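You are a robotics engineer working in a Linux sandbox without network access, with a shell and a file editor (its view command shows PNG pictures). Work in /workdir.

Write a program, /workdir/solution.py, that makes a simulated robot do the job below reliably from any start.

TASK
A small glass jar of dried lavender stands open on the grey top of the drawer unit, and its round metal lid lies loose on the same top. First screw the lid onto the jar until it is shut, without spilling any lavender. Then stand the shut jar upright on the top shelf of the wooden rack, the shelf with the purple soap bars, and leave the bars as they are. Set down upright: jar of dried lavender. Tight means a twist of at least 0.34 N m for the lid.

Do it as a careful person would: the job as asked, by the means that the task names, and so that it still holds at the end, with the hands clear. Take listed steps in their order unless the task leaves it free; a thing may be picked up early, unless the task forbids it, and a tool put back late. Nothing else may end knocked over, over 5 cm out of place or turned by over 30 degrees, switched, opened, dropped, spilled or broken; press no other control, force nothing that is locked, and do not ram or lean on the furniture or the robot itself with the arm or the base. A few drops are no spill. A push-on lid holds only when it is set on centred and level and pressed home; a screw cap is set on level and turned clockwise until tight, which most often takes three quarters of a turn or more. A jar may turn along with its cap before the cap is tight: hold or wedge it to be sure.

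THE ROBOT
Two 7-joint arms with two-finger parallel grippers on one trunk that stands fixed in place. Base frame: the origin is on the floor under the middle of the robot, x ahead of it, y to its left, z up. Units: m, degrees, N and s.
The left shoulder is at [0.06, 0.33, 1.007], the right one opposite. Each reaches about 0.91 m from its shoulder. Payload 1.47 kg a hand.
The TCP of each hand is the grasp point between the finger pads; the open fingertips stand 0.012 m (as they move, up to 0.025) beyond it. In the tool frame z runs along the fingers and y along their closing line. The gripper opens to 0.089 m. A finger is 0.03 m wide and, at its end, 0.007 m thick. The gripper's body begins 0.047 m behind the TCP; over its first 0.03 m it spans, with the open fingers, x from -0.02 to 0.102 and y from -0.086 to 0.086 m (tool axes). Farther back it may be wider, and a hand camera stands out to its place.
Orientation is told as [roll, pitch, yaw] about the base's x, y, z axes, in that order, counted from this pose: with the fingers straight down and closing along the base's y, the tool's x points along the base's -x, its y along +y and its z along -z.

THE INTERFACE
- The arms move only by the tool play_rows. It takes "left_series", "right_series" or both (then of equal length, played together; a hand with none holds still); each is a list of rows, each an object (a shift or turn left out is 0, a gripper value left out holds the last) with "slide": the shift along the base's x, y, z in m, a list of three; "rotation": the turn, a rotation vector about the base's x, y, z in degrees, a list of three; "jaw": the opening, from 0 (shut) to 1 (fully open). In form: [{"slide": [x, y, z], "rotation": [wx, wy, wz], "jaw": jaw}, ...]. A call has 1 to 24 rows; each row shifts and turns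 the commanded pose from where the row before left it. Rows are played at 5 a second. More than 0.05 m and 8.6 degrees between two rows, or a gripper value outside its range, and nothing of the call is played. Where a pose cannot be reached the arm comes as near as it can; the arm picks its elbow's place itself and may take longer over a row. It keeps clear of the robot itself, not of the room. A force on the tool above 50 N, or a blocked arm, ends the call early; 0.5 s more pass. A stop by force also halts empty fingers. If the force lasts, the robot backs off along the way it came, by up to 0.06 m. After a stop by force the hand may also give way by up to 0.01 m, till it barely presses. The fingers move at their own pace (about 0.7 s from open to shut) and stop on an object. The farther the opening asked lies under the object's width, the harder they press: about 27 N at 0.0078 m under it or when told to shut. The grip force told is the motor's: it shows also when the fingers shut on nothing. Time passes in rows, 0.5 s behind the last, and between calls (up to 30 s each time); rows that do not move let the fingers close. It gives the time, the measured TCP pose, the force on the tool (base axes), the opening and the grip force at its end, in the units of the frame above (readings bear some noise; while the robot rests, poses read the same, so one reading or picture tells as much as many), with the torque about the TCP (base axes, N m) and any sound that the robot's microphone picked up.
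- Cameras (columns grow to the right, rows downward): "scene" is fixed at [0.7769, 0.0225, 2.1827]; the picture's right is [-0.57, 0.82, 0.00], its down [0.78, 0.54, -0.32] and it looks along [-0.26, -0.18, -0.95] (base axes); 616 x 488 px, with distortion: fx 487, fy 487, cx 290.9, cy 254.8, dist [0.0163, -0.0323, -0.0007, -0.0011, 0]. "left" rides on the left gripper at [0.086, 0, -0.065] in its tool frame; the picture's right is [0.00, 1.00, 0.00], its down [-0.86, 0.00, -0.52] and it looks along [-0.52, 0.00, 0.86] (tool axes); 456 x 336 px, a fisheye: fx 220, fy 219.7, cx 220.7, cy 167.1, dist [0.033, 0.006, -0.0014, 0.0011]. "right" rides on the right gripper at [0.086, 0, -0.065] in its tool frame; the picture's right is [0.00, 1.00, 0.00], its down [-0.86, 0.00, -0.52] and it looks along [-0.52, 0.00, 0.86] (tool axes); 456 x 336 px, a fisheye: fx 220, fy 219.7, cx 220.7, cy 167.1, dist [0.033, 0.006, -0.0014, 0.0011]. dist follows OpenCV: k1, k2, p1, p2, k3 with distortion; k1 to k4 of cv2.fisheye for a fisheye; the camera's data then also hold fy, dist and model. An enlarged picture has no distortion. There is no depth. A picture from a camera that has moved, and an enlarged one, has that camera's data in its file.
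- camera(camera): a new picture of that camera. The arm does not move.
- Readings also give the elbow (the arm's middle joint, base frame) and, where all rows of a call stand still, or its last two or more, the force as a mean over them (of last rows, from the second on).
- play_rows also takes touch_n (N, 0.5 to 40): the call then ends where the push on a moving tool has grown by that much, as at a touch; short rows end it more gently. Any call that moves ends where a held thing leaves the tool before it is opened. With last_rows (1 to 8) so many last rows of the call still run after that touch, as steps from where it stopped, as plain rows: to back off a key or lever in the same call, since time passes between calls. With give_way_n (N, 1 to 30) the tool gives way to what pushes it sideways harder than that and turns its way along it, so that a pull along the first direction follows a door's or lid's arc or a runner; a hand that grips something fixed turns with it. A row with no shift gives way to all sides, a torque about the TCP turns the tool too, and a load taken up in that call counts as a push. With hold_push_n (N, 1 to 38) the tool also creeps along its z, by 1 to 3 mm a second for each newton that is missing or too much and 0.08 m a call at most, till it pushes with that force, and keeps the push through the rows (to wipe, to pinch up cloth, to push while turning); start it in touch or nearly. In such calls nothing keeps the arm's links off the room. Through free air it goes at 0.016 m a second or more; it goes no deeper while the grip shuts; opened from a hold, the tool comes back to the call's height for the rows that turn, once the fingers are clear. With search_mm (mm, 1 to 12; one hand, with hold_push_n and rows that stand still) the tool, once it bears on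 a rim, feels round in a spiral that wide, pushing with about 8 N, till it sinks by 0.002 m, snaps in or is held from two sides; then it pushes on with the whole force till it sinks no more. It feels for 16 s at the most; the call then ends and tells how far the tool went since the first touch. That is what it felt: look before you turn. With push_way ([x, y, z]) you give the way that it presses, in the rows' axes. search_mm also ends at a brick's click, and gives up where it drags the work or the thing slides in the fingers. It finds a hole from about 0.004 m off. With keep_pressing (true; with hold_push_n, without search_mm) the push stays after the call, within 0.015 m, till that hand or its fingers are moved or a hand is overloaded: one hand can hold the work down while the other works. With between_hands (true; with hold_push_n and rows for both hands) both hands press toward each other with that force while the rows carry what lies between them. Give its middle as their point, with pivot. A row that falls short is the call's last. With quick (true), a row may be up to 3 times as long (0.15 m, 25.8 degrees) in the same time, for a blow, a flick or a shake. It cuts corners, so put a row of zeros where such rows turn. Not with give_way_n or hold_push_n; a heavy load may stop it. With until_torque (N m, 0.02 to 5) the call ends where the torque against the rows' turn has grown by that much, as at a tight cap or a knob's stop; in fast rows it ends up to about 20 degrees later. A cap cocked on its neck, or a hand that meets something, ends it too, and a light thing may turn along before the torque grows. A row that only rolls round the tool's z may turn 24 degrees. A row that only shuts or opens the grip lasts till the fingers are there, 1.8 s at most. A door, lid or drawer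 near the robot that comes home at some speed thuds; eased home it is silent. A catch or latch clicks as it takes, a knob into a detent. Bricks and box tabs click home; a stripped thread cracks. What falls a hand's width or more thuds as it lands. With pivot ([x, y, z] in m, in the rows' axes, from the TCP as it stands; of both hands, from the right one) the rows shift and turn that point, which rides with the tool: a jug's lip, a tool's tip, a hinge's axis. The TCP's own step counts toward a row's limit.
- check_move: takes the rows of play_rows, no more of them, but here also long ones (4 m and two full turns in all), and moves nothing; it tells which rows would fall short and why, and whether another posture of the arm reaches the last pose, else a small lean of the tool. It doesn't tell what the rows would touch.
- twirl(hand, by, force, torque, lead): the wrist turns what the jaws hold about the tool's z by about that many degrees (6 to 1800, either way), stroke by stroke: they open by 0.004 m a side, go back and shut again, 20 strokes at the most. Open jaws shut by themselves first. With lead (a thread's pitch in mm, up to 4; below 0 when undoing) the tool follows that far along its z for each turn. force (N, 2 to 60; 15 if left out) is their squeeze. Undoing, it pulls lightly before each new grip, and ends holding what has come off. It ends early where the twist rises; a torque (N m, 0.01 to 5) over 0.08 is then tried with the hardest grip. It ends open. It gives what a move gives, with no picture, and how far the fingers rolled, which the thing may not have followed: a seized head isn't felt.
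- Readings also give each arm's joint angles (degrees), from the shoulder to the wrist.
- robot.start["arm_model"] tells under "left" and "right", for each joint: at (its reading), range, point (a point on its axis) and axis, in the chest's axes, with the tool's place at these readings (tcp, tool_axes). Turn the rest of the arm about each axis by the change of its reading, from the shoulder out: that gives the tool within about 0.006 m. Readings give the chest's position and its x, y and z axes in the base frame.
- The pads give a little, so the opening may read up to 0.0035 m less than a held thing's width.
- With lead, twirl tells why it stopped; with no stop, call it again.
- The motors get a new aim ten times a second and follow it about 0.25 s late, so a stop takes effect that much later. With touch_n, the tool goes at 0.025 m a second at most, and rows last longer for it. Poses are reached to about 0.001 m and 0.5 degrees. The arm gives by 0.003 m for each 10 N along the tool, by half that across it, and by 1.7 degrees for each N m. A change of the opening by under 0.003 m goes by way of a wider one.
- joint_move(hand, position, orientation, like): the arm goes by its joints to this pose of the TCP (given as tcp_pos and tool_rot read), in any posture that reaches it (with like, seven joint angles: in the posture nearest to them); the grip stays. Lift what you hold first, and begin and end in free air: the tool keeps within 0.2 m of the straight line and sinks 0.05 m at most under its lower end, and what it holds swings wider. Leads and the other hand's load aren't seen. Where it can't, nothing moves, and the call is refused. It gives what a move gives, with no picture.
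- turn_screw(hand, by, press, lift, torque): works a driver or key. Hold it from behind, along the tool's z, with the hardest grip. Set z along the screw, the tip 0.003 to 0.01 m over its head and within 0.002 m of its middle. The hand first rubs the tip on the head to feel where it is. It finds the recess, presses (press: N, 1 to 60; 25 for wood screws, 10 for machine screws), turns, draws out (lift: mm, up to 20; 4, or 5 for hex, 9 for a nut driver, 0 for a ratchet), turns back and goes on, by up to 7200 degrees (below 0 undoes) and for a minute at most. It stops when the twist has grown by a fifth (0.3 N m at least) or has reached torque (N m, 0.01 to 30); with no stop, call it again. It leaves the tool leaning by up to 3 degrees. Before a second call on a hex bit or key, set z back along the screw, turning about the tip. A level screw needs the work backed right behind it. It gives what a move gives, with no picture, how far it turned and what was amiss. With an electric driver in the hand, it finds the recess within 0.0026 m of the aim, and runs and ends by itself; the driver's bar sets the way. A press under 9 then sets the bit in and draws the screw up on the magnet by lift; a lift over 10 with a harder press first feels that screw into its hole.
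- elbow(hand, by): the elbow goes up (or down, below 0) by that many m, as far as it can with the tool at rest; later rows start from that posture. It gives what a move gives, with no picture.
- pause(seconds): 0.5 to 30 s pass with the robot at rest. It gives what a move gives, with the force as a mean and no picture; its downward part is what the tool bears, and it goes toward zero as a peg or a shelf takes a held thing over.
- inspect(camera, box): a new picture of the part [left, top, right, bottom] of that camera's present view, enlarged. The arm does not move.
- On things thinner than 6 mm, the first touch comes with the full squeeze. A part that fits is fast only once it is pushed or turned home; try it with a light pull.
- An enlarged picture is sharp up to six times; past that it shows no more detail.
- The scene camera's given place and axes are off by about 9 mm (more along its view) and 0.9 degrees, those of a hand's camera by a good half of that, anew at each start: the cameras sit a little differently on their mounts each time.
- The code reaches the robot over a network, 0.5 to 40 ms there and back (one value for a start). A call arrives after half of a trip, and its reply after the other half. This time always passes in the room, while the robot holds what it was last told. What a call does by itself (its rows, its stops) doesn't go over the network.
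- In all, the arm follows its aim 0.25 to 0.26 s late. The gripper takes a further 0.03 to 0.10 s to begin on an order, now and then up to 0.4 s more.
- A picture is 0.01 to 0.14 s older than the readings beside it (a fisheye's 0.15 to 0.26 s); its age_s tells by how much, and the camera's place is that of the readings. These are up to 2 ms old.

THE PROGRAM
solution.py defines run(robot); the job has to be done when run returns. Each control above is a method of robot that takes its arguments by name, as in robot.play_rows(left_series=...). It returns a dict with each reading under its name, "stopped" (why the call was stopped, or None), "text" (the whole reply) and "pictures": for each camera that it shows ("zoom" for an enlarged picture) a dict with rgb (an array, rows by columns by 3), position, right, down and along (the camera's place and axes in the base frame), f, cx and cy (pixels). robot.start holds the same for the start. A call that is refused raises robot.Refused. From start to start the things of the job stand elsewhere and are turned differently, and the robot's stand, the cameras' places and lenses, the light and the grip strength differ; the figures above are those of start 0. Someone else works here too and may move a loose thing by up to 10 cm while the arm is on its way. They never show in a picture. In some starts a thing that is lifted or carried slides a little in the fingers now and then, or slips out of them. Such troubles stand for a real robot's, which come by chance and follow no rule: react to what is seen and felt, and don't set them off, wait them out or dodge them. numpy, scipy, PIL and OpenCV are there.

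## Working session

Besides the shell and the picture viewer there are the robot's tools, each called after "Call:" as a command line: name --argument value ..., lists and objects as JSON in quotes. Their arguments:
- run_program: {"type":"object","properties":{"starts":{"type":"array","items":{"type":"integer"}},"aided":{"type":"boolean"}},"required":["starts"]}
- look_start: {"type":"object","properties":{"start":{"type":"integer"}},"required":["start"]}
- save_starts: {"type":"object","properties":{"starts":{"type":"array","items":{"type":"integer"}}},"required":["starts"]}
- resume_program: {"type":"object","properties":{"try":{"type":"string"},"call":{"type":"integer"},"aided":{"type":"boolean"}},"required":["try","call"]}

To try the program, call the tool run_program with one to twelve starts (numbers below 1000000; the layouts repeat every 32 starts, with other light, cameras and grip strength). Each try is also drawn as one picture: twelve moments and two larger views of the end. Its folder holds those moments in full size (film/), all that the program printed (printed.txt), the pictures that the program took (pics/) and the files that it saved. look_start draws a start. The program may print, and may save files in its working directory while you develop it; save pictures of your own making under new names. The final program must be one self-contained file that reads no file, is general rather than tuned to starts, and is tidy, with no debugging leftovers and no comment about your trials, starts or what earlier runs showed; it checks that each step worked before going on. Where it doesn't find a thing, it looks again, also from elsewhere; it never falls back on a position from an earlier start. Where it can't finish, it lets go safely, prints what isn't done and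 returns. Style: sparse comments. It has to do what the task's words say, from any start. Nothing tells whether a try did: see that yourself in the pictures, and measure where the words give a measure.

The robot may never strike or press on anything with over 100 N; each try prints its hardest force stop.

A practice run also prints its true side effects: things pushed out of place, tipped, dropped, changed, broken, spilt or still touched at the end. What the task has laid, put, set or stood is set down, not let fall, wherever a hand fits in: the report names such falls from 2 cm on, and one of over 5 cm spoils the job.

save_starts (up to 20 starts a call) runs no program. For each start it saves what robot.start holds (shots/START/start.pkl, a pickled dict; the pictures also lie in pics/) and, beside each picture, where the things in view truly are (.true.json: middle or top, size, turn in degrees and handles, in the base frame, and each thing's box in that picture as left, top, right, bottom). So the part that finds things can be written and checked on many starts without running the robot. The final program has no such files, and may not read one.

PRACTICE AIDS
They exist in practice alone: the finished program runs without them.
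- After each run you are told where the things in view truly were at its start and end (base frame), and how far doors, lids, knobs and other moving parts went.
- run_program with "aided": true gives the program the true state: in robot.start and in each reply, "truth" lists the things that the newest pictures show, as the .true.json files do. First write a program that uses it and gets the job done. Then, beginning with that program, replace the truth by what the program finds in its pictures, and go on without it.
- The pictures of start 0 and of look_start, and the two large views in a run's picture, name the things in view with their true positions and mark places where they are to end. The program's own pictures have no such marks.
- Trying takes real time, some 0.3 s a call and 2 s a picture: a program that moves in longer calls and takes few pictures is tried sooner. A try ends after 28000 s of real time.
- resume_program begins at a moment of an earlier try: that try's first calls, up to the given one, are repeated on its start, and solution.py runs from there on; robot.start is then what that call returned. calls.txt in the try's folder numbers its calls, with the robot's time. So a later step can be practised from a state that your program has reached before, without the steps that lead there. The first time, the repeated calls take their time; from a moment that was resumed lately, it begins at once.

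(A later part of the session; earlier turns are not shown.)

```bash
cd /workdir/dev; wc -l sol.py dbg.py; cat mk.sh; cat dbg.py; sed -n 1,420p sol.py
```

```text
  928 sol.py
   28 dbg.py
  956 total
#!/bin/bash
cd /workdir/dev
if [ "$1" = final ]; then grep -v '#DBG' sol.py > ../solution.py; else cat sol.py dbg.py > ../solution.py; fi
python -m pyflakes ../solution.py 2>/dev/null; python -m py_compile ../solution.py


import pickle
np.set_printoptions(precision=4, suppress=True, linewidth=170)
KEPT = []
N = [0]
LOG = open('log.txt', 'w', buffering=1)
_print = print
def print(*a):
    _print(*a, file=LOG)
    if str(a[0]).startswith(('Setback', 'Not done', 'Done', 'SEAT', 'PLACED', 'While', 'TWIST', 'SHUT')): _print(*a)
def dbg(*a): print(*a)
def things(state):
    for t in state.get('truth') or []:
        if t['name'].startswith(('jar', 'lid')): print('      T', t['name'][:3], t['centre'], 'yaw', t['yaw'], 'tilt', t['tilt'], t['foot_top_z'])
def truth(link, cam):
    if 'truth' in link.robot.start: things(link.call('camera', camera=cam))
def keep(kind, cam, zoom, found, top, middle, radius, strength, state):
    print('   fit', kind, found, middle, round(radius, 4), round(strength, 2)); things(state)
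    KEPT.append((kind, cam, zoom, found, top, middle, radius, strength))
def trace(control, a, r):
    N[0] += 1
    if control in ('camera', 'inspect', 'pause'): return
    h = a.get('hand') or ('left' if 'left_series' in a else 'right')
    print(N[0], control[0], h[0], r['t'], r[h+'_tcp_pos'], r[h+'_tool_rot'], np.round(r[h+'_joint angles']).astype(int), 'w', r[h+'_grip_width'], r[h+'_grip_force'], r.get(h+'_mean force', r[h+'_ft_force']), r[h+'_ft_torque'])
    for l in r['text'].split('\n'):
        if l.strip() and not l.startswith(('t:', 'left_', 'right_', 'chest', 'left joints', 'right joints', 'hardest', 'stops so')): print('   >', l[:200])
def hook(*a): pass
"""Screw the lid onto the lavender jar, then stand the jar on the rack's top shelf.

The left hand measures, fetches and turns; the right hand holds the jar and shelves it.
"""
from contextlib import suppress

import cv2
import numpy as np
from scipy import ndimage
from scipy.spatial.transform import Rotation

TABLE_Z, SHELF_Z, BAR_H = 0.90, 1.25, 0.06
JAR_R, JAR_H, MOUTH_R = 0.034, 0.093, 0.0225
LID_R, LID_H = 0.029, 0.015
SHUT_H = 0.097
JAR_WEIGHT = 1.7
FULL_OPEN, FINGERTIP = 0.089, 0.022
TRAVEL_Z = TABLE_Z + 0.14
TWIST_AIM, TWIST_ENOUGH = 0.47, 0.39
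CARRY_DIP, CARRY_H = 35, 0.064
UP = np.array([0.0, 0.0, 1.0])
TOOL_ZERO = np.diag([-1.0, 1.0, -1.0])
STILL = [{}, {}]

RADIUS = {'jar': JAR_R, 'lid': LID_R}
TOP_Z = {'jar': TABLE_Z + JAR_H, 'lid': TABLE_Z + LID_H}
VIEW_RANGE = {'jar': 0.12, 'lid': 0.19}
OPENING = {'jar': FULL_OPEN, 'lid': 0.079}


class Setback(Exception):
    """A step did not turn out as planned."""


# Geometry

def level(heading):
    return np.array([np.cos(np.radians(heading)), np.sin(np.radians(heading)), 0.0])


def bearing(vector):
    return float(np.degrees(np.arctan2(vector[1], vector[0])))


def point(place, z):
    return np.array([place[0], place[1], z])


def apart(a, b):
    return float(np.hypot(a[0] - b[0], a[1] - b[1]))


def frame(heading, dip=90, roll=0):
    """Tool axes with the fingers dipping along the heading and, unrolled, the camera on top."""
    z = level(heading) * np.cos(np.radians(dip)) - UP * np.sin(np.radians(dip))
    y = level(heading - 90)
    axes = np.column_stack([np.cross(y, z), y, z])
    return axes @ Rotation.from_euler('z', -roll, degrees=True).as_matrix()


def track(corners, count=12):
    return np.vstack([np.linspace(a, b, count) for a, b in zip(corners, corners[1:])])


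class Arm:
    """Kinematics of one arm, with a preference for the upright, elbow-up posture."""

    def __init__(self, start, side):
        model = start['arm_model'][side]
        origin, chest = np.array(start['chest position']), np.array(start['chest axes']).T
        self.zero, self.limits = np.radians(model['at']), np.radians(model['range'])
        self.points = np.array(model['point']) @ chest.T + origin
        self.axes = np.array(model['axis']) @ chest.T
        self.axes /= np.linalg.norm(self.axes, axis=1, keepdims=True)
        self.tcp = chest @ model['tcp'] + origin
        self.tool = chest @ Rotation.from_matrix(np.array(model['tool_axes']).T).as_matrix()

    def forward(self, angles):
        turns = Rotation.from_rotvec(self.axes * (angles - self.zero)[:, None]).as_matrix()
        turn, shift, points, axes = np.eye(3), np.zeros(3), [], []
        for joint, axis, own in zip(self.points, self.axes, turns):
            points.append(turn @ joint + shift)
            axes.append(turn @ axis)
            turn = turn @ own
            shift = points[-1] - turn @ joint
        return turn @ self.tcp + shift, turn @ self.tool, np.array(points), np.array(axes)

    def solve(self, position, axes):
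        out = position - self.points[0]
        angles = np.array([np.arctan2(out[1], out[0]) * self.axes[0, 2], 0.2, 0, 1.5, 0,
                           np.arcsin(np.clip(-axes[2, 2], -1, 1)) - 0.2, 0])
        for count in range(60):
            tcp, tool, points, joints = self.forward(angles)
            error = np.r_[position - tcp, 0.3 * Rotation.from_matrix(axes @ tool.T).as_rotvec()]
            if count > 30 and np.linalg.norm(error) < 2e-4:
                return np.degrees(angles)
            jacobian = np.vstack([np.cross(joints, tcp - points).T, 0.3 * joints.T])
            pull = np.array([0, 0, 1e-4, 0, 2.5e-5, 0, 0]) * (count < 30)
            step = np.linalg.solve(jacobian.T @ jacobian + np.diag(pull + 3e-5),
                                   jacobian.T @ error - pull * angles)
            angles = angles + step * min(1, 0.4 / max(abs(step).max(), 1e-9))
            angles = np.clip(angles, self.limits[:, 0] + 0.05, self.limits[:, 1] - 0.05)
        return None


# Vision

def project(cam, points):
    rel = np.atleast_2d(points) - cam['position']
    x, y, z = (rel @ np.asarray(cam[k]) for k in ('right', 'down', 'along'))
    if cam.get('model') == 'fisheye':
        r = np.maximum(np.hypot(x, y), 1e-9)
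        angle = np.arctan2(r, z)
        scale = angle * np.polyval([*cam['dist'][::-1], 1], angle ** 2) / r
        a, b = x * scale, y * scale
    else:
        a, b = x / np.maximum(z, 1e-3), y / np.maximum(z, 1e-3)
        if cam.get('model'):
            k1, k2, p1, p2, k3 = cam['dist']
            r2 = np.minimum(a * a + b * b, 1.5)
            gain = np.polyval([k3, k2, k1, 1], r2)
            a, b = (a * gain + 2 * p1 * a * b + p2 * (r2 + 2 * a * a),
                    b * gain + p1 * (r2 + 2 * b * b) + 2 * p2 * a * b)
    return np.column_stack([cam['cx'] + cam['f'] * a, cam['cy'] + cam.get('fy', cam['f']) * b])


def shifted(cam, shift):
    return {**cam, 'position': cam['position'] + shift}


class Plan:
    """A picture redrawn on a level plane: rows run along x, columns along y."""

    def __init__(self, cam, centre, half, z, cell):
        self.cell = cell
        self.origin = np.asarray(centre[:2], float) - half
        steps = np.arange(0, 2 * half + cell / 2, cell)
        self.x, self.y = np.meshgrid(self.origin[0] + steps, self.origin[1] + steps, indexing='ij')
        points = np.column_stack([self.x.ravel(), self.y.ravel(), np.full(self.x.size, z)])
        u, v = project(cam, points).astype(np.float32).T.reshape(2, *self.x.shape)
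        rows, columns = cam['rgb'].shape[:2]
        self.seen = (u > 1) & (v > 1) & (u < columns - 2) & (v < rows - 2)
        rgb = cv2.remap(np.asarray(cam['rgb'], np.float32), u, v, cv2.INTER_LINEAR,
                        borderMode=cv2.BORDER_REPLICATE)
        self.rgb = rgb  #DBG
        log = np.log(rgb + 12)
        self.light = log.mean(axis=2)
        self.red = log[..., 0] - log[..., 1]
        self.blue = log[..., 2] - log[..., 1]

    def balance(self, where):
        where = where & self.seen
        if where.any():
            for channel in (self.light, self.red, self.blue):
                channel -= np.median(channel[where])

    def best(self, score):
        return self.origin + self.cell * np.array(np.unravel_index(score.argmax(), score.shape))

    def away(self, place):
        return np.hypot(self.x - place[0], self.y - place[1])

    def at(self, layer, points):
        index = np.moveaxis((np.asarray(points)[..., :2] - self.origin) / self.cell, -1, 0)
        return ndimage.map_coordinates(layer, index, order=1, mode='nearest')

    def room(self, mask):
        return ndimage.distance_transform_edt(~mask) * self.cell

    def mean_over(self, layer, radius):
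        size = 2 * int(round(radius / self.cell)) + 1
        disc = cv2.getStructuringElement(cv2.MORPH_ELLIPSE, (size, size)).astype(np.float32)
        return cv2.filter2D(layer.astype(np.float32), -1, disc / disc.sum())

    def slopes(self, layer, blur):
        return [ndimage.gaussian_filter(layer, blur / self.cell, order) for order in ((1, 0), (0, 1))]


def table_plan(cam, z, near=None):
    if near is None:
        plan = Plan(cam, (0.72, 0.16), 0.40, z, 0.002)
        plan.balance(plan.away((0.70, 0.08)) < 0.13)
    else:
        plan = Plan(cam, near, 0.16, z, 0.002)
        plan.balance((plan.away(near) < 0.11) & (plan.x > near[0] - 0.02))
    plan.seen &= plan.y > -0.15
    return plan


def spot_lid(cam, z, near=None):
    """The middle of a plain bright disc of the lid's size, or None."""
    plan = table_plan(cam, z, near)
    along_x, along_y = plan.slopes(plan.light, 0.0015)
    rays = []
    for heading in range(0, 360, 15):
        c, s, _ = level(heading)
        fall = -(c * along_x + s * along_y) - 1.5 * abs(c * along_y - s * along_x)
        shift = np.rint(-np.array([c, s]) * LID_R / plan.cell).astype(int)
        rays.append(np.roll(ndimage.maximum_filter(fall, 3), shift, (0, 1)))
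    light = plan.mean_over(plan.light, 0.02)
    mottle = np.sqrt(np.maximum(plan.mean_over(plan.light ** 2, 0.02) - light ** 2, 0))
    plain = (light > -0.6) & (mottle < 0.12) & (plan.mean_over(plan.blue, 0.02) < 0.05) & plan.seen
    score = np.sort(rays, axis=0)[2:12].mean(axis=0) * plain
    dbg('   spot_lid', plan.best(score), round(score.max(), 3))  #DBG
    return plan.best(score) if score.max() > 0.03 else None


def spot_jar(cam, near=None):
    """The middle of a patch of dark violet, or None."""
    plan = table_plan(cam, TABLE_Z + JAR_H / 2, near)
    red, blue = (ndimage.gaussian_filter(c, 1.0) for c in (plan.red, plan.blue))
    violet = (blue > 0.13) & (red > -0.05 * blue) & (red < blue) & (plan.light < -0.25) & plan.seen
    score = plan.mean_over(violet, 0.02)
    dbg('   spot_jar', plan.best(score), round(score.max(), 3))  #DBG
    if score.max() < 0.25:
        return None
    patch = violet & (plan.away(plan.best(score)) < 0.04)
    return np.array([plan.x[patch].mean(), plan.y[patch].mean()])


def spot(kind, cam, top, near=None):
    return spot_lid(cam, top, near) if kind == 'lid' else spot_jar(cam, near)


def fit_circle(cam, guess, z, kind):
    """Middle, radius and strength of the lid's outline or of the inner edge of the jar's rim."""
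    plan = Plan(cam, guess, 0.042, z, 0.00025)
    rays = np.array([level(heading)[:2] for heading in range(0, 360, 5)])
    radii = np.arange(0.012, 0.040, 0.0001)
    middle, radius = np.array(guess[:2]), LID_R if kind == 'lid' else MOUTH_R
    for span, spread, step in ((0.005, 0.002, 0.0004), (0.0006, 0.0005, 0.0001)):
        ring = middle + radii[:, None, None] * rays
        light, blue = (ndimage.gaussian_filter(plan.at(layer, ring), (4, 0.5), (1, 0), mode='nearest') * 4
                       for layer in (plan.light, plan.blue))
        if kind == 'lid':
            edge = np.tanh(-light / 0.06)
        else:
            edge = 0.4 * np.tanh(abs(light) / 0.03) + 0.6 * np.tanh(-blue / 0.02)
        trials = np.stack(np.meshgrid(*[np.arange(-s, s + step / 2, step) for s in (span, span, spread)]), -1)
        trials = trials.reshape(-1, 3)
        along = trials[:, :2] @ rays.T
        reach = along + np.sqrt((radius + trials[:, 2:]) ** 2 + along ** 2
                                - (trials[:, :2] ** 2).sum(axis=1, keepdims=True))
        score = edge[np.rint((reach - radii[0]) / 0.0001).astype(int), np.arange(len(rays))].mean(axis=1)
        middle, radius = middle + trials[score.argmax(), :2], radius + trials[score.argmax(), 2]
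    return middle, radius, score.max()


class Table:
    """The bare part of the grey top and its front edge, from the scene camera."""

    def __init__(self, cam, places):
        self.plan = plan = table_plan(cam, TABLE_Z)
        slope = np.linalg.norm([plan.slopes(layer, 0.003)
                                for layer in (plan.light, 1.5 * plan.red, 1.5 * plan.blue)], axis=(0, 1))
        smooth = ndimage.binary_opening((slope < 0.028) & plan.seen & (plan.light > -0.6), iterations=5)
        labels, _ = ndimage.label(smooth)
        middle = labels[(plan.away((0.70, 0.08)) < 0.13) & smooth]
        if not middle.size:
            raise Setback('the grey top is not in view')
        bare = labels == np.bincount(middle).argmax()
        columns = bare.any(axis=0) & (abs(plan.y[0] - 0.1) < 0.15)
        self.edge = np.quantile(plan.x[bare.argmax(axis=0)[columns], 0], 0.3) - 0.01
        bare |= (plan.x < self.edge + 0.025) & plan.seen
        for kind, place in places.items():
            lean = (place - cam['position'][:2]) * (TOP_Z[kind] - TABLE_Z) / (cam['position'][2] - TOP_Z[kind])
            for share in (0, 0.5, 1):
                bare |= plan.away(place + share * lean) < RADIUS[kind] + 0.02
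        self.clear = plan.room(~bare)
        self.places = places

    def room(self, points, kind):
        """Distance from each point to the nearest thing other than the one being handled."""
        points = np.asarray(points)[..., :2]
        room = self.plan.at(self.clear, points)
        for other in self.places.keys() - {kind}:
            room = np.minimum(room, np.linalg.norm(points - self.places[other], axis=-1) - RADIUS[other] - 0.005)
        return room


def spot_on_shelf(cam):
    """A place on the wood among the soap bars that is well clear of each of them, or None."""
    plan = Plan(cam, (0.76, -0.32), 0.42, SHELF_Z + BAR_H / 2, 0.003)
    blue = plan.mean_over(plan.blue, 0.006)
    tint = np.quantile(blue[abs(plan.y + 0.32) < 0.16], 0.2)
    wood = ndimage.binary_closing((blue < tint + 0.2) & plan.seen, iterations=3)
    inside = plan.room(plan.room(wood) > 0.035) > 0.035
    labels, _ = ndimage.label(ndimage.binary_opening(inside & ~wood & (blue > tint + 0.3), iterations=3))
    bars = (labels > 0) & (np.bincount(labels.ravel())[labels] * plan.cell ** 2 > 0.0014)
    if not bars.any():
        return None
    x, y = plan.x[bars], plan.y[bars]
    among = (plan.x > x.min()) & (plan.x < x.max()) & (plan.y > y.min()) & (plan.y < y.max())
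    score = np.minimum(plan.room(bars), 0.077) - 0.03 * plan.away((x.mean(), y.mean()))
    score[~among | (plan.room(~wood) < JAR_R + 0.02)] = 0
    return plan.best(score) if score.max() > 0.055 else None


# Motion

class Link:
    """The robot and its newest readings."""

    def __init__(self, robot):
        self.robot, self.state = robot, dict(robot.start)

    def call(self, control, **arguments):
        try:
            reply = getattr(self.robot, control)(**arguments)
        except self.robot.Refused as refusal:
            raise Setback(f'{control} was refused: {refusal}') from refusal
        self.state = {**self.state, **reply}
        trace(control, arguments, reply)  #DBG
        return reply

    def picture(self, camera):
        return self.call('camera', camera=camera)['pictures'][camera]


class Hand:
    def __init__(self, link, side):
        self.link, self.side = link, side
        self.arm = Arm(link.state, side)
        self.shoulder = self.arm.points[0]
        self.lens = self.axes.T @ (link.state['pictures'][side]['position'] - self.position)

    def read(self, name):
        return np.array(self.link.state[f'{self.side}_{name}'])

    @property
    def position(self):
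        return self.read('tcp_pos')

    @property
    def axes(self):
        return Rotation.from_euler('xyz', self.read('tool_rot'), degrees=True).as_matrix() @ TOOL_ZERO

    def heading(self, place):
        return bearing(np.subtract(place[:2], self.shoulder[:2]))

    def reaches(self, position, axes):
        return self.arm.solve(position + 0.012 * level(self.heading(position)), axes) is not None

    def full(self):
        return self.read('grip_force') > 5 and self.read('grip_width') > 0.008

    def holds(self, kind):
        return self.full() and abs(self.read('grip_width') - 2 * RADIUS[kind] + 0.001) < 0.003

    def check(self, kind):
        if not self.holds(kind):
            raise Setback(f'the {self.side} hand has no good hold of the {kind}')

    def load(self):
        self.link.call('pause', seconds=0.6)
        return -self.read('mean force')[2]

    def play(self, rows, **options):
        """Plays the rows; tells whether a touch or twist that was asked for ended them."""
        for first in range(0, len(rows), 24):
            series = {f'{self.side}_series': rows[first:first + 24]}
            stopped = self.link.call('play_rows', **series, **options)['stopped']
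            if stopped and ('as was asked' in stopped or 'amount asked' in stopped):
                return True
            if stopped:
                raise Setback(f'the {self.side} hand was stopped: {stopped}')
        return False

    def move(self, position, axes=None, step=0.03, opening=None, **options):
        slide, turn = position - self.position, np.zeros(3)
        if axes is not None:
            turn = Rotation.from_matrix(axes @ self.axes.T).as_rotvec(degrees=True)
        count = int(max(np.linalg.norm(slide) / step, np.linalg.norm(turn) / 8)) + 1
        row = {'slide': (slide / count).tolist(), 'rotation': (turn / count).tolist()}
        if opening is not None:
            row['jaw'] = opening / FULL_OPEN
        return self.play([row] * count + STILL, **options)

    def settle(self, position):
        for _ in range(2):
            if np.linalg.norm(position - self.position) > 0.0009:
                self.move(position)
        if np.linalg.norm(position - self.position) > 0.003:
            raise Setback(f'the {self.side} hand did not get to its place')

    def approach(self, position, axes):
        if self.move(position, axes, step=0.005, touch_n=4):
            raise Setback(f'the {self.side} hand met something on its way in')
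        self.settle(position)

    def lower(self, lowest, force=2):
        if not self.move(point(self.position, lowest), step=0.003, touch_n=force):
            raise Setback(f'the {self.side} hand felt nothing to set its load on')

    def rise(self, z):
        if self.position[2] < z - 0.004:
            self.move(point(self.position, z), step=0.015)

    def open(self, opening=FULL_OPEN):
        self.play([{'jaw': opening / FULL_OPEN}] + STILL)

    def grip(self, kind):
        self.play([{'jaw': 0}] + STILL)
        self.check(kind)

    def jump(self, position, axes):
        angles = self.arm.solve(position, axes)
        if angles is None:
            raise Setback(f'a pose is out of reach for the {self.side} arm')
        orientation = Rotation.from_matrix(axes @ TOOL_ZERO).as_euler('xyz', degrees=True)
        stopped = self.link.call('joint_move', hand=self.side, position=position.tolist(),
                                 orientation=orientation.tolist(), like=angles.tolist())['stopped']
        if stopped:
            raise Setback(f'the {self.side} arm was stopped: {stopped}')

    def swing(self, position, dip, carrying=None):
        """Goes round the shoulder in short joint moves, which keep the elbow up and off the room."""
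        present = np.degrees(np.arcsin(np.clip(-self.axes[2, 2], -1, 1)))
        start, end = (np.array([self.heading(place), apart(place, self.shoulder), place[2], slope])
                      for place, slope in ((self.position, present), (position, dip)))
```

```bash
cd /workdir/dev; sed -n 420,930p sol.py
```

```text
                      for place, slope in ((self.position, present), (position, dip)))
        turn, out, up, tilt = abs(end - start)
        count = int(max(turn / 12, np.hypot(out, up) / 0.08, tilt / 15)) + 1
        for heading, radius, z, slope in np.linspace(start, end, count + 1)[1:]:
            self.jump(point(self.shoulder + radius * level(heading), z), frame(heading, slope))
            if carrying:
                self.check(carrying)


# The job

class Job:
    def __init__(self, robot):
        self.link = Link(robot)
        self.left, self.right = Hand(self.link, 'left'), Hand(self.link, 'right')
        self.lens_error = {'jar': np.zeros(3), 'lid': np.zeros(3)}
        self.scene_error = np.zeros(3)
        self.places = {}
        self.table = self.shelf_place = self.lid_radius = None
        self.left_ready = self.right_ready = False
        self.capped = self.tight = self.shelved = False
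        self.turned = 0

    # Resting places

    def park_left(self):
        left = self.left
        home = point(left.shoulder + 0.3 * level(0), TABLE_Z + 0.31)
        if not self.left_ready:
            left.jump(home, frame(-90))
            left.jump(home, frame(0))
            self.left_ready = True
        elif np.linalg.norm(left.position - home) > 0.01:
            left.rise(TRAVEL_Z + 0.03)
            left.move(home, frame(0))

    def right_home(self, radius, z):
        return point(self.right.shoulder + radius * level(43), z)

    def ready_right(self):
        if not self.right_ready:
            self.right.move(self.right_home(0.37, TABLE_Z + 0.3))
            self.right.jump(self.right_home(0.37, TABLE_Z + 0.25), frame(43))
            self.right_ready = True

    def park_right(self):
        right, home = self.right, self.right_home(0.32, TABLE_Z + 0.27)
        if not self.right_ready or apart(right.position, home) < 0.06:
            return
        right.move(right.position - 0.08 * right.axes[:, 2] + 0.02 * UP, step=0.01)
        if right.position[2] > SHELF_Z:
            right.swing(self.right_home(0.45, right.position[2]), CARRY_DIP)
        elif right.position[2] < TABLE_Z + 0.17:
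            right.swing(point(right.position - 0.04 * right.axes[:, 2], TABLE_Z + 0.19), CARRY_DIP)
        right.swing(home, 90)

    # Looking

    def scene(self):
        self.park_left()
        return shifted(self.link.picture('scene'), self.scene_error)

    def overviews(self, scene):
        yield scene
        yield self.scene()
        for place in ((0.48, 0.2), (0.5, 0.03), (0.66, 0.12)):
            self.left.rise(TRAVEL_Z + 0.06)
            self.left.move(point(place, TABLE_Z + 0.27), frame(self.left.heading(place), 60))
            yield self.link.picture('left')

    def view_pose(self, kind, target, roll, wide):
        """A pose that has the target ahead of the left camera, as steeply as the arm allows."""
        ahead = self.left.lens + self.lens_error[kind] + ([-0.08, 0, 0.22] if wide else [-0.01, 0, VIEW_RANGE[kind]])
        for dip in range(70 if wide else 90, 40, -10):
            axes = frame(self.left.heading(target), dip, 0 if wide else roll)
            if self.left.reaches(target - axes @ ahead, axes):
                return target - axes @ ahead, axes
        raise Setback(f'the {kind} is too far off to be looked at')

    def sight(self, kind, guess, top=None, roll=0, wide=False):
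        """Brings the left camera over the thing and returns the middle and radius of its top."""
        top = top or TOP_Z[kind]
        for _ in range(5):
            self.left.rise(TRAVEL_Z)
            self.left.move(*self.view_pose(kind, point(guess, top), roll, wide))
            correction = self.left.axes @ self.lens_error[kind]
            cam = shifted(self.link.picture('left'), correction)
            found = spot(kind, cam, top, guess)
            if found is None:
                KEPT.append((kind, cam, cam, guess, top, guess, 0, 0))  #DBG
                if wide:
                    break
                wide = True
                continue
            centred = not wide and apart(found, guess) < 0.009
            guess, wide = found, False
            if centred:
                pixel, half = project(cam, point(found, top))[0], cam['f'] * 0.042 / VIEW_RANGE[kind]
                box = np.clip([pixel - half, pixel + half], 0, cam['rgb'].shape[1::-1]).astype(int)
                zoom = self.link.call('inspect', camera='left', box=box.ravel().tolist())['pictures']['zoom']
                middle, radius, strength = fit_circle(shifted(zoom, correction), found, top, kind)
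                keep(kind, cam, shifted(zoom, correction), found, top, middle, radius, strength, self.link.state)  #DBG
                if strength > 0.35:
                    return middle, radius
        raise Setback(f'the {kind} was not found by the hand camera')

    def locate(self, kind, scene, top=None):
        for cam in self.overviews(scene):
            guess = spot(kind, cam, top or TOP_Z[kind])
            if guess is not None:
                with suppress(Setback):
                    return self.sight(kind, guess, top, wide=True)
        raise Setback(f'the {kind} was not found')

    def calibrate(self, kind, guess):
        """Finds the thing, and how the left camera sits on its mount, from three rolled views."""
        rows, seen = [], []
        for roll in (-45, 45, 0):
            guess, radius = self.sight(kind, guess, roll=roll)
            axes = self.left.axes
            effect = axes[:2, :2] - np.outer(axes[:2, 2], axes[2, :2]) / axes[2, 2]
            rows.append(np.hstack([np.eye(2), -effect]))
            seen.append(guess)
        rows, seen = np.vstack(rows), np.hstack(seen)
        solution = np.linalg.lstsq(rows, seen, rcond=None)[0]
        dbg('calibrate', solution * 1000, (rows @ solution - seen) * 1000)  #DBG
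        if abs(rows @ solution - seen).max() > 0.001:
            raise Setback(f'the {kind} did not stay put while it was measured')
        self.lens_error[kind] = self.lens_error[kind] + point(solution[2:], 0)
        return solution[:2], radius

    def lid_height(self, radius):
        """How far a lid is above the height it was looked for at, from how large it looks."""
        return VIEW_RANGE['lid'] * (1 - self.lid_radius / radius)

    def find_things(self):
        scene = self.scene()
        if self.capped:
            with suppress(Setback):
                jar, radius = self.locate('lid', scene, TABLE_Z + SHUT_H)
                if abs(self.lid_height(radius)) < 0.012:
                    return {'jar': jar}
        lid, radius = self.locate('lid', scene)
        if self.lid_radius is None:
            lid, self.lid_radius = self.calibrate('lid', lid)
            self.lens_error['jar'] = 0.85 * self.lens_error['lid']
        jar, _ = self.locate('jar', scene)
        self.capped, self.tight, self.turned = False, False, 0
        return {'lid': lid, 'jar': jar}

    def survey(self):
        """Measures jar and lid, then lines the scene camera up with them and maps top and shelf."""
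        self.places = self.find_things()
        cam = self.scene()
        if self.capped:
            seen = {'jar': spot_lid(cam, TABLE_Z + SHUT_H)}
        else:
            seen = {'lid': spot_lid(cam, TOP_Z['lid']), 'jar': spot_jar(cam)}
        errors = [self.places[kind] - place for kind, place in seen.items() if place is not None]
        dbg('scene errors', errors)  #DBG
        if errors and apart(errors[0], errors[-1]) > 0.02:
            raise Setback('something was moved while it was measured')
        if errors and (self.table is None or len(errors) == 2):
            self.scene_error = self.scene_error + point(errors[0], 0)
            cam = shifted(cam, point(errors[0], 0))
        self.table = Table(cam, self.places)
        dbg('edge', self.table.edge)  #DBG
        self.look_at_shelf(cam)
        if self.shelf_place is None:
            self.look_at_shelf_closely()

    def look_at_shelf(self, scene):
        nearer = (SHELF_Z - TABLE_Z) / (scene['position'][2] - TABLE_Z)
        place = spot_on_shelf(shifted(scene, -0.6 * nearer * self.scene_error))
        dbg('shelf place', place)  #DBG
        if place is not None:
            self.shelf_place = place

    def look_at_shelf_closely(self):
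        self.ready_right()
        lookout = point((self.table.edge + 0.06, self.right.shoulder[1] + 0.07), SHELF_Z + 0.17)
        self.right.swing(self.right_home(0.42, lookout[2]), CARRY_DIP)
        self.right.swing(lookout, CARRY_DIP)
        self.shelf_place = spot_on_shelf(self.link.picture('right'))
        dbg('shelf place close', self.shelf_place)  #DBG
        self.park_right()
        if self.shelf_place is None:
            raise Setback('no free place was seen on the top shelf')

    # Fetching

    def grasp_axes(self, kind, dips):
        """The reachable grasp with the most room round fingers, knuckles and camera."""
        place = self.places[kind]
        outline = np.array([[0, 0.045, 0], [0, -0.045, 0], [0, 0.075, -0.05], [0, -0.075, -0.05],
                            [0.06, 0, -0.06], [0.1, 0.02, -0.06], [0.1, -0.02, -0.06]])
        options = []
        for dip in dips:
            limit = 90 if dip == 90 else 45
            for turn in range(-limit, limit + 1, 15):
                axes = frame(self.left.heading(place) + turn, dip)
                room = np.minimum(self.table.room(point(place, 0) + outline @ axes.T, kind), 0.03)
                merit = room @ [3, 3, 1, 1, 0.5, 0.5, 0.5] - 1e-4 * abs(turn) - 8e-4 * (90 - dip)
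                options.append((merit, axes))
        for _, axes in sorted(options, key=lambda option: -option[0]):
            if self.left.reaches(point(place, TRAVEL_Z), axes):
                return axes
        return None

    def take(self, kind, axes):
        """Grips the thing from above and returns where its middle lies from the TCP."""
        place, left = self.places[kind], self.left
        if kind == 'lid':
            grasp = point(place, TABLE_Z + 0.003 + 0.015 * axes[2, 0]) - FINGERTIP * axes[:, 2]
        else:
            grasp = point(place, TABLE_Z + 0.07)
        left.rise(TRAVEL_Z)
        left.move(point(grasp, TRAVEL_Z), axes, opening=OPENING[kind])
        left.settle(point(grasp, TRAVEL_Z))
        left.approach(grasp, axes)
        left.grip(kind)
        offset = point(place - left.position[:2], 0)
        return offset - axes[:, 1] * (offset @ axes[:, 1])

    def work_place(self):
        """Near the front edge, where the right wrist can hang below the top while it holds the jar."""
        jar, edge = self.places['jar'], self.table.edge
        options = [np.array([edge + 0.053, y]) for y in np.arange(0.08, 0.25, 0.01)]
        if 0.043 < jar[0] - edge < 0.063 and 0.07 < jar[1] < 0.25:
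            options.append(jar)

        def merit(place):
            lane = track([place, place - 0.06 * level(self.right.heading(place))[:2]])
            room = min(self.table.room(lane, 'jar').min(), 0.08)
            return room - 0.02 * apart(place, jar) + 0.005 * (place is jar)
        return max(options, key=merit)

    def lid_place(self):
        """A bare place that the left hand reaches with its fingers straight down."""
        plan = self.table.plan
        room = self.table.room(np.stack([plan.x, plan.y], -1), 'lid')
        score = np.minimum(room, 0.09) - 0.05 * plan.away(self.places['lid'])
        score[(plan.away(self.left.shoulder) > 0.635) | (plan.x < self.table.edge + 0.04)] = -1
        return plan.best(score)

    def route(self, kind, goal):
        """A corner to go by on the way to the goal, and whether that way is clear."""
        start, shoulder = self.places[kind], self.left.shoulder
        steps = np.arange(-0.12, 0.13, 0.02)
        corners = [(start + goal) / 2 + (x, y) for x in steps for y in steps]
        corners = [corner for corner in corners if corner[0] >= min(start[0], goal[0])
                   and apart(corner, shoulder) <= max(apart(start, shoulder), apart(goal, shoulder))]

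        def room(corner):
            return np.minimum(self.table.room(track([start, corner, goal]), kind), RADIUS[kind] + 0.015)
        corner = max([goal, *corners], key=lambda c: room(c).min() + room(c).mean()
                     - 0.02 * (apart(start, c) + apart(c, goal)))
        along = room(corner)
        return corner, along.min() > min(along[0], along[-1], RADIUS[kind]) - 0.002

    def shift(self, kind, goal):
        """Moves the thing to the goal, low enough that nothing would spill if it slipped."""
        left, axes = self.left, self.grasp_axes(kind, (90, 80, 70, 60))
        if axes is None:
            raise Setback(f'the {kind} is out of reach')
        corner, clear = self.route(kind, goal)
        dbg('shift', kind, self.places[kind], corner, goal, clear, axes[:, 2], axes[:, 0])  #DBG
        offset = self.take(kind, axes)
        rest = left.position[2]
        height = rest + (0.008 if clear else 0.035)
        left.move(point(left.position, height), step=0.005)
        for place in (corner, goal):
            left.check(kind)
            left.move(point(place, height) - offset, axes, step=0.012)
        left.check(kind)
        left.lower(rest - 0.008)
        left.open(OPENING[kind])
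        left.rise(TRAVEL_Z)
        self.places[kind] = goal

    def arrange(self):
        """Gets the jar to where the right hand can hold it, and the lid within upright reach."""
        goal = self.work_place()
        if goal is not self.places['jar']:
            self.shift('jar', goal)
        if self.capped:
            self.places['jar'], _ = self.sight('lid', goal, TABLE_Z + SHUT_H)
        else:
            self.places['jar'], _ = self.calibrate('jar', goal)
        if apart(self.places['jar'], goal) > 0.01:
            raise Setback('the jar is not at the work place')
        if not self.capped and self.grasp_axes('lid', (90,)) is None:
            self.shift('lid', self.lid_place())

    # Shutting

    def set_lid(self):
        left, expected = self.left, self.places['jar']
        self.places['lid'], _ = self.sight('lid', self.places['lid'])
        axes = self.grasp_axes('lid', (90,))
        if axes is None:
            raise Setback('the lid is out of upright reach')
        offset = axes.T @ self.take('lid', axes)
        rim_z = left.position[2] + JAR_H
        left.rise(TRAVEL_Z)
        left.check('lid')
        self.places['jar'], _ = self.sight('jar', expected)
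        if apart(self.places['jar'], expected) > 0.01:
            raise Setback('the jar has been moved')
        axes = frame(self.right.heading(expected))
        over = point(self.places['jar'], rim_z) - axes @ offset
        for z in (TRAVEL_Z, rim_z + 0.012, rim_z + 0.007):
            left.move(point(over, z), axes)
        truth(self.link, 'left')  #DBG
        self.seat(rim_z)
        self.capped = True
        self.places['jar'] = (left.position + axes @ offset)[:2]
        del self.places['lid']
        truth(self.link, 'left')  #DBG

    def seat(self, rim_z):
        """Feels the lid over the neck; it is on when the jar's weight hangs from it."""
        left = self.left
        for attempt in range(6):
            left.check('lid')
            left.lower(rim_z - 0.02)
            dbg('SEAT', attempt, round((left.position[2] - rim_z) * 1000, 1))  #DBG
            if left.position[2] > rim_z - 0.005:
                left.play(STILL * 2, hold_push_n=2.5)
            if left.position[2] > rim_z - 0.005:
                about_x, about_y, _ = self.torques()[0]
                toward = level(bearing([-about_y, about_x]))
                dbg('toward', toward, about_x, about_y)  #DBG
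                left.play([{'slide': (0.0003 * toward).tolist()}] * 10 + STILL, hold_push_n=2.5)
                left.move(left.position + 0.002 * UP)
                left.lower(rim_z - 0.02)
                dbg('SEAT slid', round((left.position[2] - rim_z) * 1000, 1))  #DBG
            left.move(left.position + 0.006 * UP, step=0.002)
            if left.load() > JAR_WEIGHT / 2:
                left.lower(rim_z - 0.02)
                return
        raise Setback('the lid did not sit down on the neck')

    def torques(self):
        readings = []
        for _ in range(4):
            self.link.call('pause', seconds=0.5)
            readings.append([self.left.read('ft_torque'), self.right.read('ft_torque')])
        return np.mean(readings, axis=0)

    def hold_jar(self):
        right, jar = self.right, self.places['jar']
        heading = right.heading(jar)
        axes = frame(heading, 8)
        grasp, along = point(jar, TABLE_Z + 0.045) - 0.005 * level(heading), axes[:, 2]
        self.ready_right()
        right.swing(grasp - 0.13 * along + 0.13 * UP, 30)
        right.swing(grasp - 0.09 * along + 0.02 * UP, 8)
        right.move(grasp - 0.06 * along, axes, opening=FULL_OPEN)
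        right.settle(grasp - 0.06 * along)
        right.approach(grasp, axes)
        right.grip('jar')
        truth(self.link, 'left')  #DBG

    def regrip_lid(self):
        left, jar = self.left, self.places['jar']
        grasp, axes = point(jar, TABLE_Z + SHUT_H + 0.006), frame(self.right.heading(jar) + 50)
        left.open(0.072)
        if apart(left.position, jar) > 0.005:
            left.move(point(jar, TRAVEL_Z), axes)
            left.approach(grasp, axes)
        else:
            left.move(grasp, axes)
            left.settle(grasp)
        left.grip('lid')

    def run_down(self):
        """Turns the lid stroke by stroke, clear of the right hand, until it begins to bind."""
        left, end = self.left, self.right.heading(self.places['jar']) - 50
        for stroke in range(9):
            if stroke or not left.holds('lid'):
                self.regrip_lid()
            begin = bearing(left.axes[:, 0])
            rows = [{'rotation': [0, 0, -5]}] * round((begin - end) / 5)
            snug = left.play(rows, until_torque=0.18, hold_push_n=3)
            self.turned += begin - bearing(left.axes[:, 0])
            dbg('turned', self.turned, snug)  #DBG
            self.right.check('jar')
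            if snug and self.turned > 120:
                return
        raise Setback('the lid does not run down its thread')

    def tighten(self):
        """Turns on in small steps until both wrists feel enough twist."""
        for _ in range(3):
            self.regrip_lid()
            most = 0
            for _ in range(14):
                self.left.play([{'rotation': [0, 0, -1.5]}] * 2)
                turning, holding = self.torques()
                most = max(most, (turning[2] - holding[2]) / 2)
                dbg('twist', turning, holding)  #DBG
                if most > TWIST_AIM:
                    break
            if most > TWIST_ENOUGH:
                dbg('TWIST', round(most, 2), round(self.turned))  #DBG
                return
        raise Setback('the lid did not get tight')

    def screw(self):
        self.run_down()
        self.tighten()
        self.left.open(OPENING['lid'])
        self.places['jar'], radius = self.sight('lid', self.places['jar'], TABLE_Z + SHUT_H)
        dbg('SHUT', round(1000 * self.lid_height(radius), 1))  #DBG
        if self.lid_height(radius) > 0.006:
            raise Setback('the lid stands too high on the jar')
        self.tight = True

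    # Shelving

    def shelve(self):
        right, jar = self.right, self.places['jar']
        self.look_at_shelf(self.scene())
        place, short = self.shelf_place, 0.003
        grasp = point(jar, TABLE_Z + CARRY_H) - short * level(right.heading(jar))
        over = point(place, SHELF_Z + CARRY_H + 0.05) - short * level(right.heading(place))
        dip = CARRY_DIP
        while dip > 26 and not right.reaches(over, frame(right.heading(place), dip)):
            dip -= 3
        right.open()
        right.move(grasp, frame(right.heading(jar), dip), step=0.005)
        right.settle(grasp)
        right.grip('jar')
        right.move(grasp + 0.1 * UP, step=0.008)
        right.check('jar')
        truth(self.link, 'right')  #DBG
        right.swing(point((jar[0], place[1] + 0.26), over[2]), dip, carrying='jar')
        right.swing(over, dip)
        truth(self.link, 'right')  #DBG
        if not right.full():
            raise Setback('the jar slipped from the right hand')
        right.lower(SHELF_Z + CARRY_H - 0.015, force=4)
        dbg('PLACED', round(right.position[2] - SHELF_Z - CARRY_H, 4), dip)  #DBG
        right.open(0.084)
        self.shelved = True
        right.move(right.position - 0.08 * right.axes[:, 2] + 0.03 * UP, step=0.01)
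        KEPT.append(('shelf', self.link.picture('right'), self.link.picture('scene'), place, SHELF_Z + SHUT_H, place, 0, 0))  #DBG

    # Setbacks

    def free_left(self):
        left = self.left
        if left.holds('lid') and not self.capped:
            left.rise(TRAVEL_Z)
            self.capped = left.load() > JAR_WEIGHT / 2
            if not self.capped:
                left.move(point(self.lid_place(), TRAVEL_Z), step=0.02)
        if left.full() and not self.right.full():
            with suppress(Setback):
                left.lower(TABLE_Z + 0.018)
        left.open()
        self.park_left()

    def free_right(self):
        right = self.right
        if right.full() and right.position[2] > TABLE_Z + CARRY_H + 0.004:
            jar = self.places['jar']
            if right.position[2] > SHELF_Z:
                right.swing(point((jar[0], self.shelf_place[1] + 0.26), SHELF_Z + CARRY_H + 0.05), CARRY_DIP - 6)
            if apart(right.position, jar) > 0.01:
                right.swing(point(jar, TABLE_Z + CARRY_H + 0.1), CARRY_DIP)
            with suppress(Setback):
                right.lower(TABLE_Z + 0.05, force=3)
        if self.right_ready:
            right.open()
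            self.park_right()

    def let_go(self):
        for free in (self.free_left, self.free_right):
            try:
                free()
            except Setback as setback:
                print(f'While letting go: {setback}.')

    def attempt(self):
        self.survey()
        self.arrange()
        if not self.capped:
            self.set_lid()
        self.hold_jar()
        if not self.tight:
            self.screw()
        self.shelve()


def run(robot):
    job = Job(robot)
    for _ in range(6):
        try:
            job.attempt()
            print('Done.')
            break
        except Setback as setback:
            print(f'Setback: {setback}.')
            job.let_go()
    else:
        print('Not done.')
    pickle.dump(KEPT, open('looks.pkl', 'wb'))  #DBG
```

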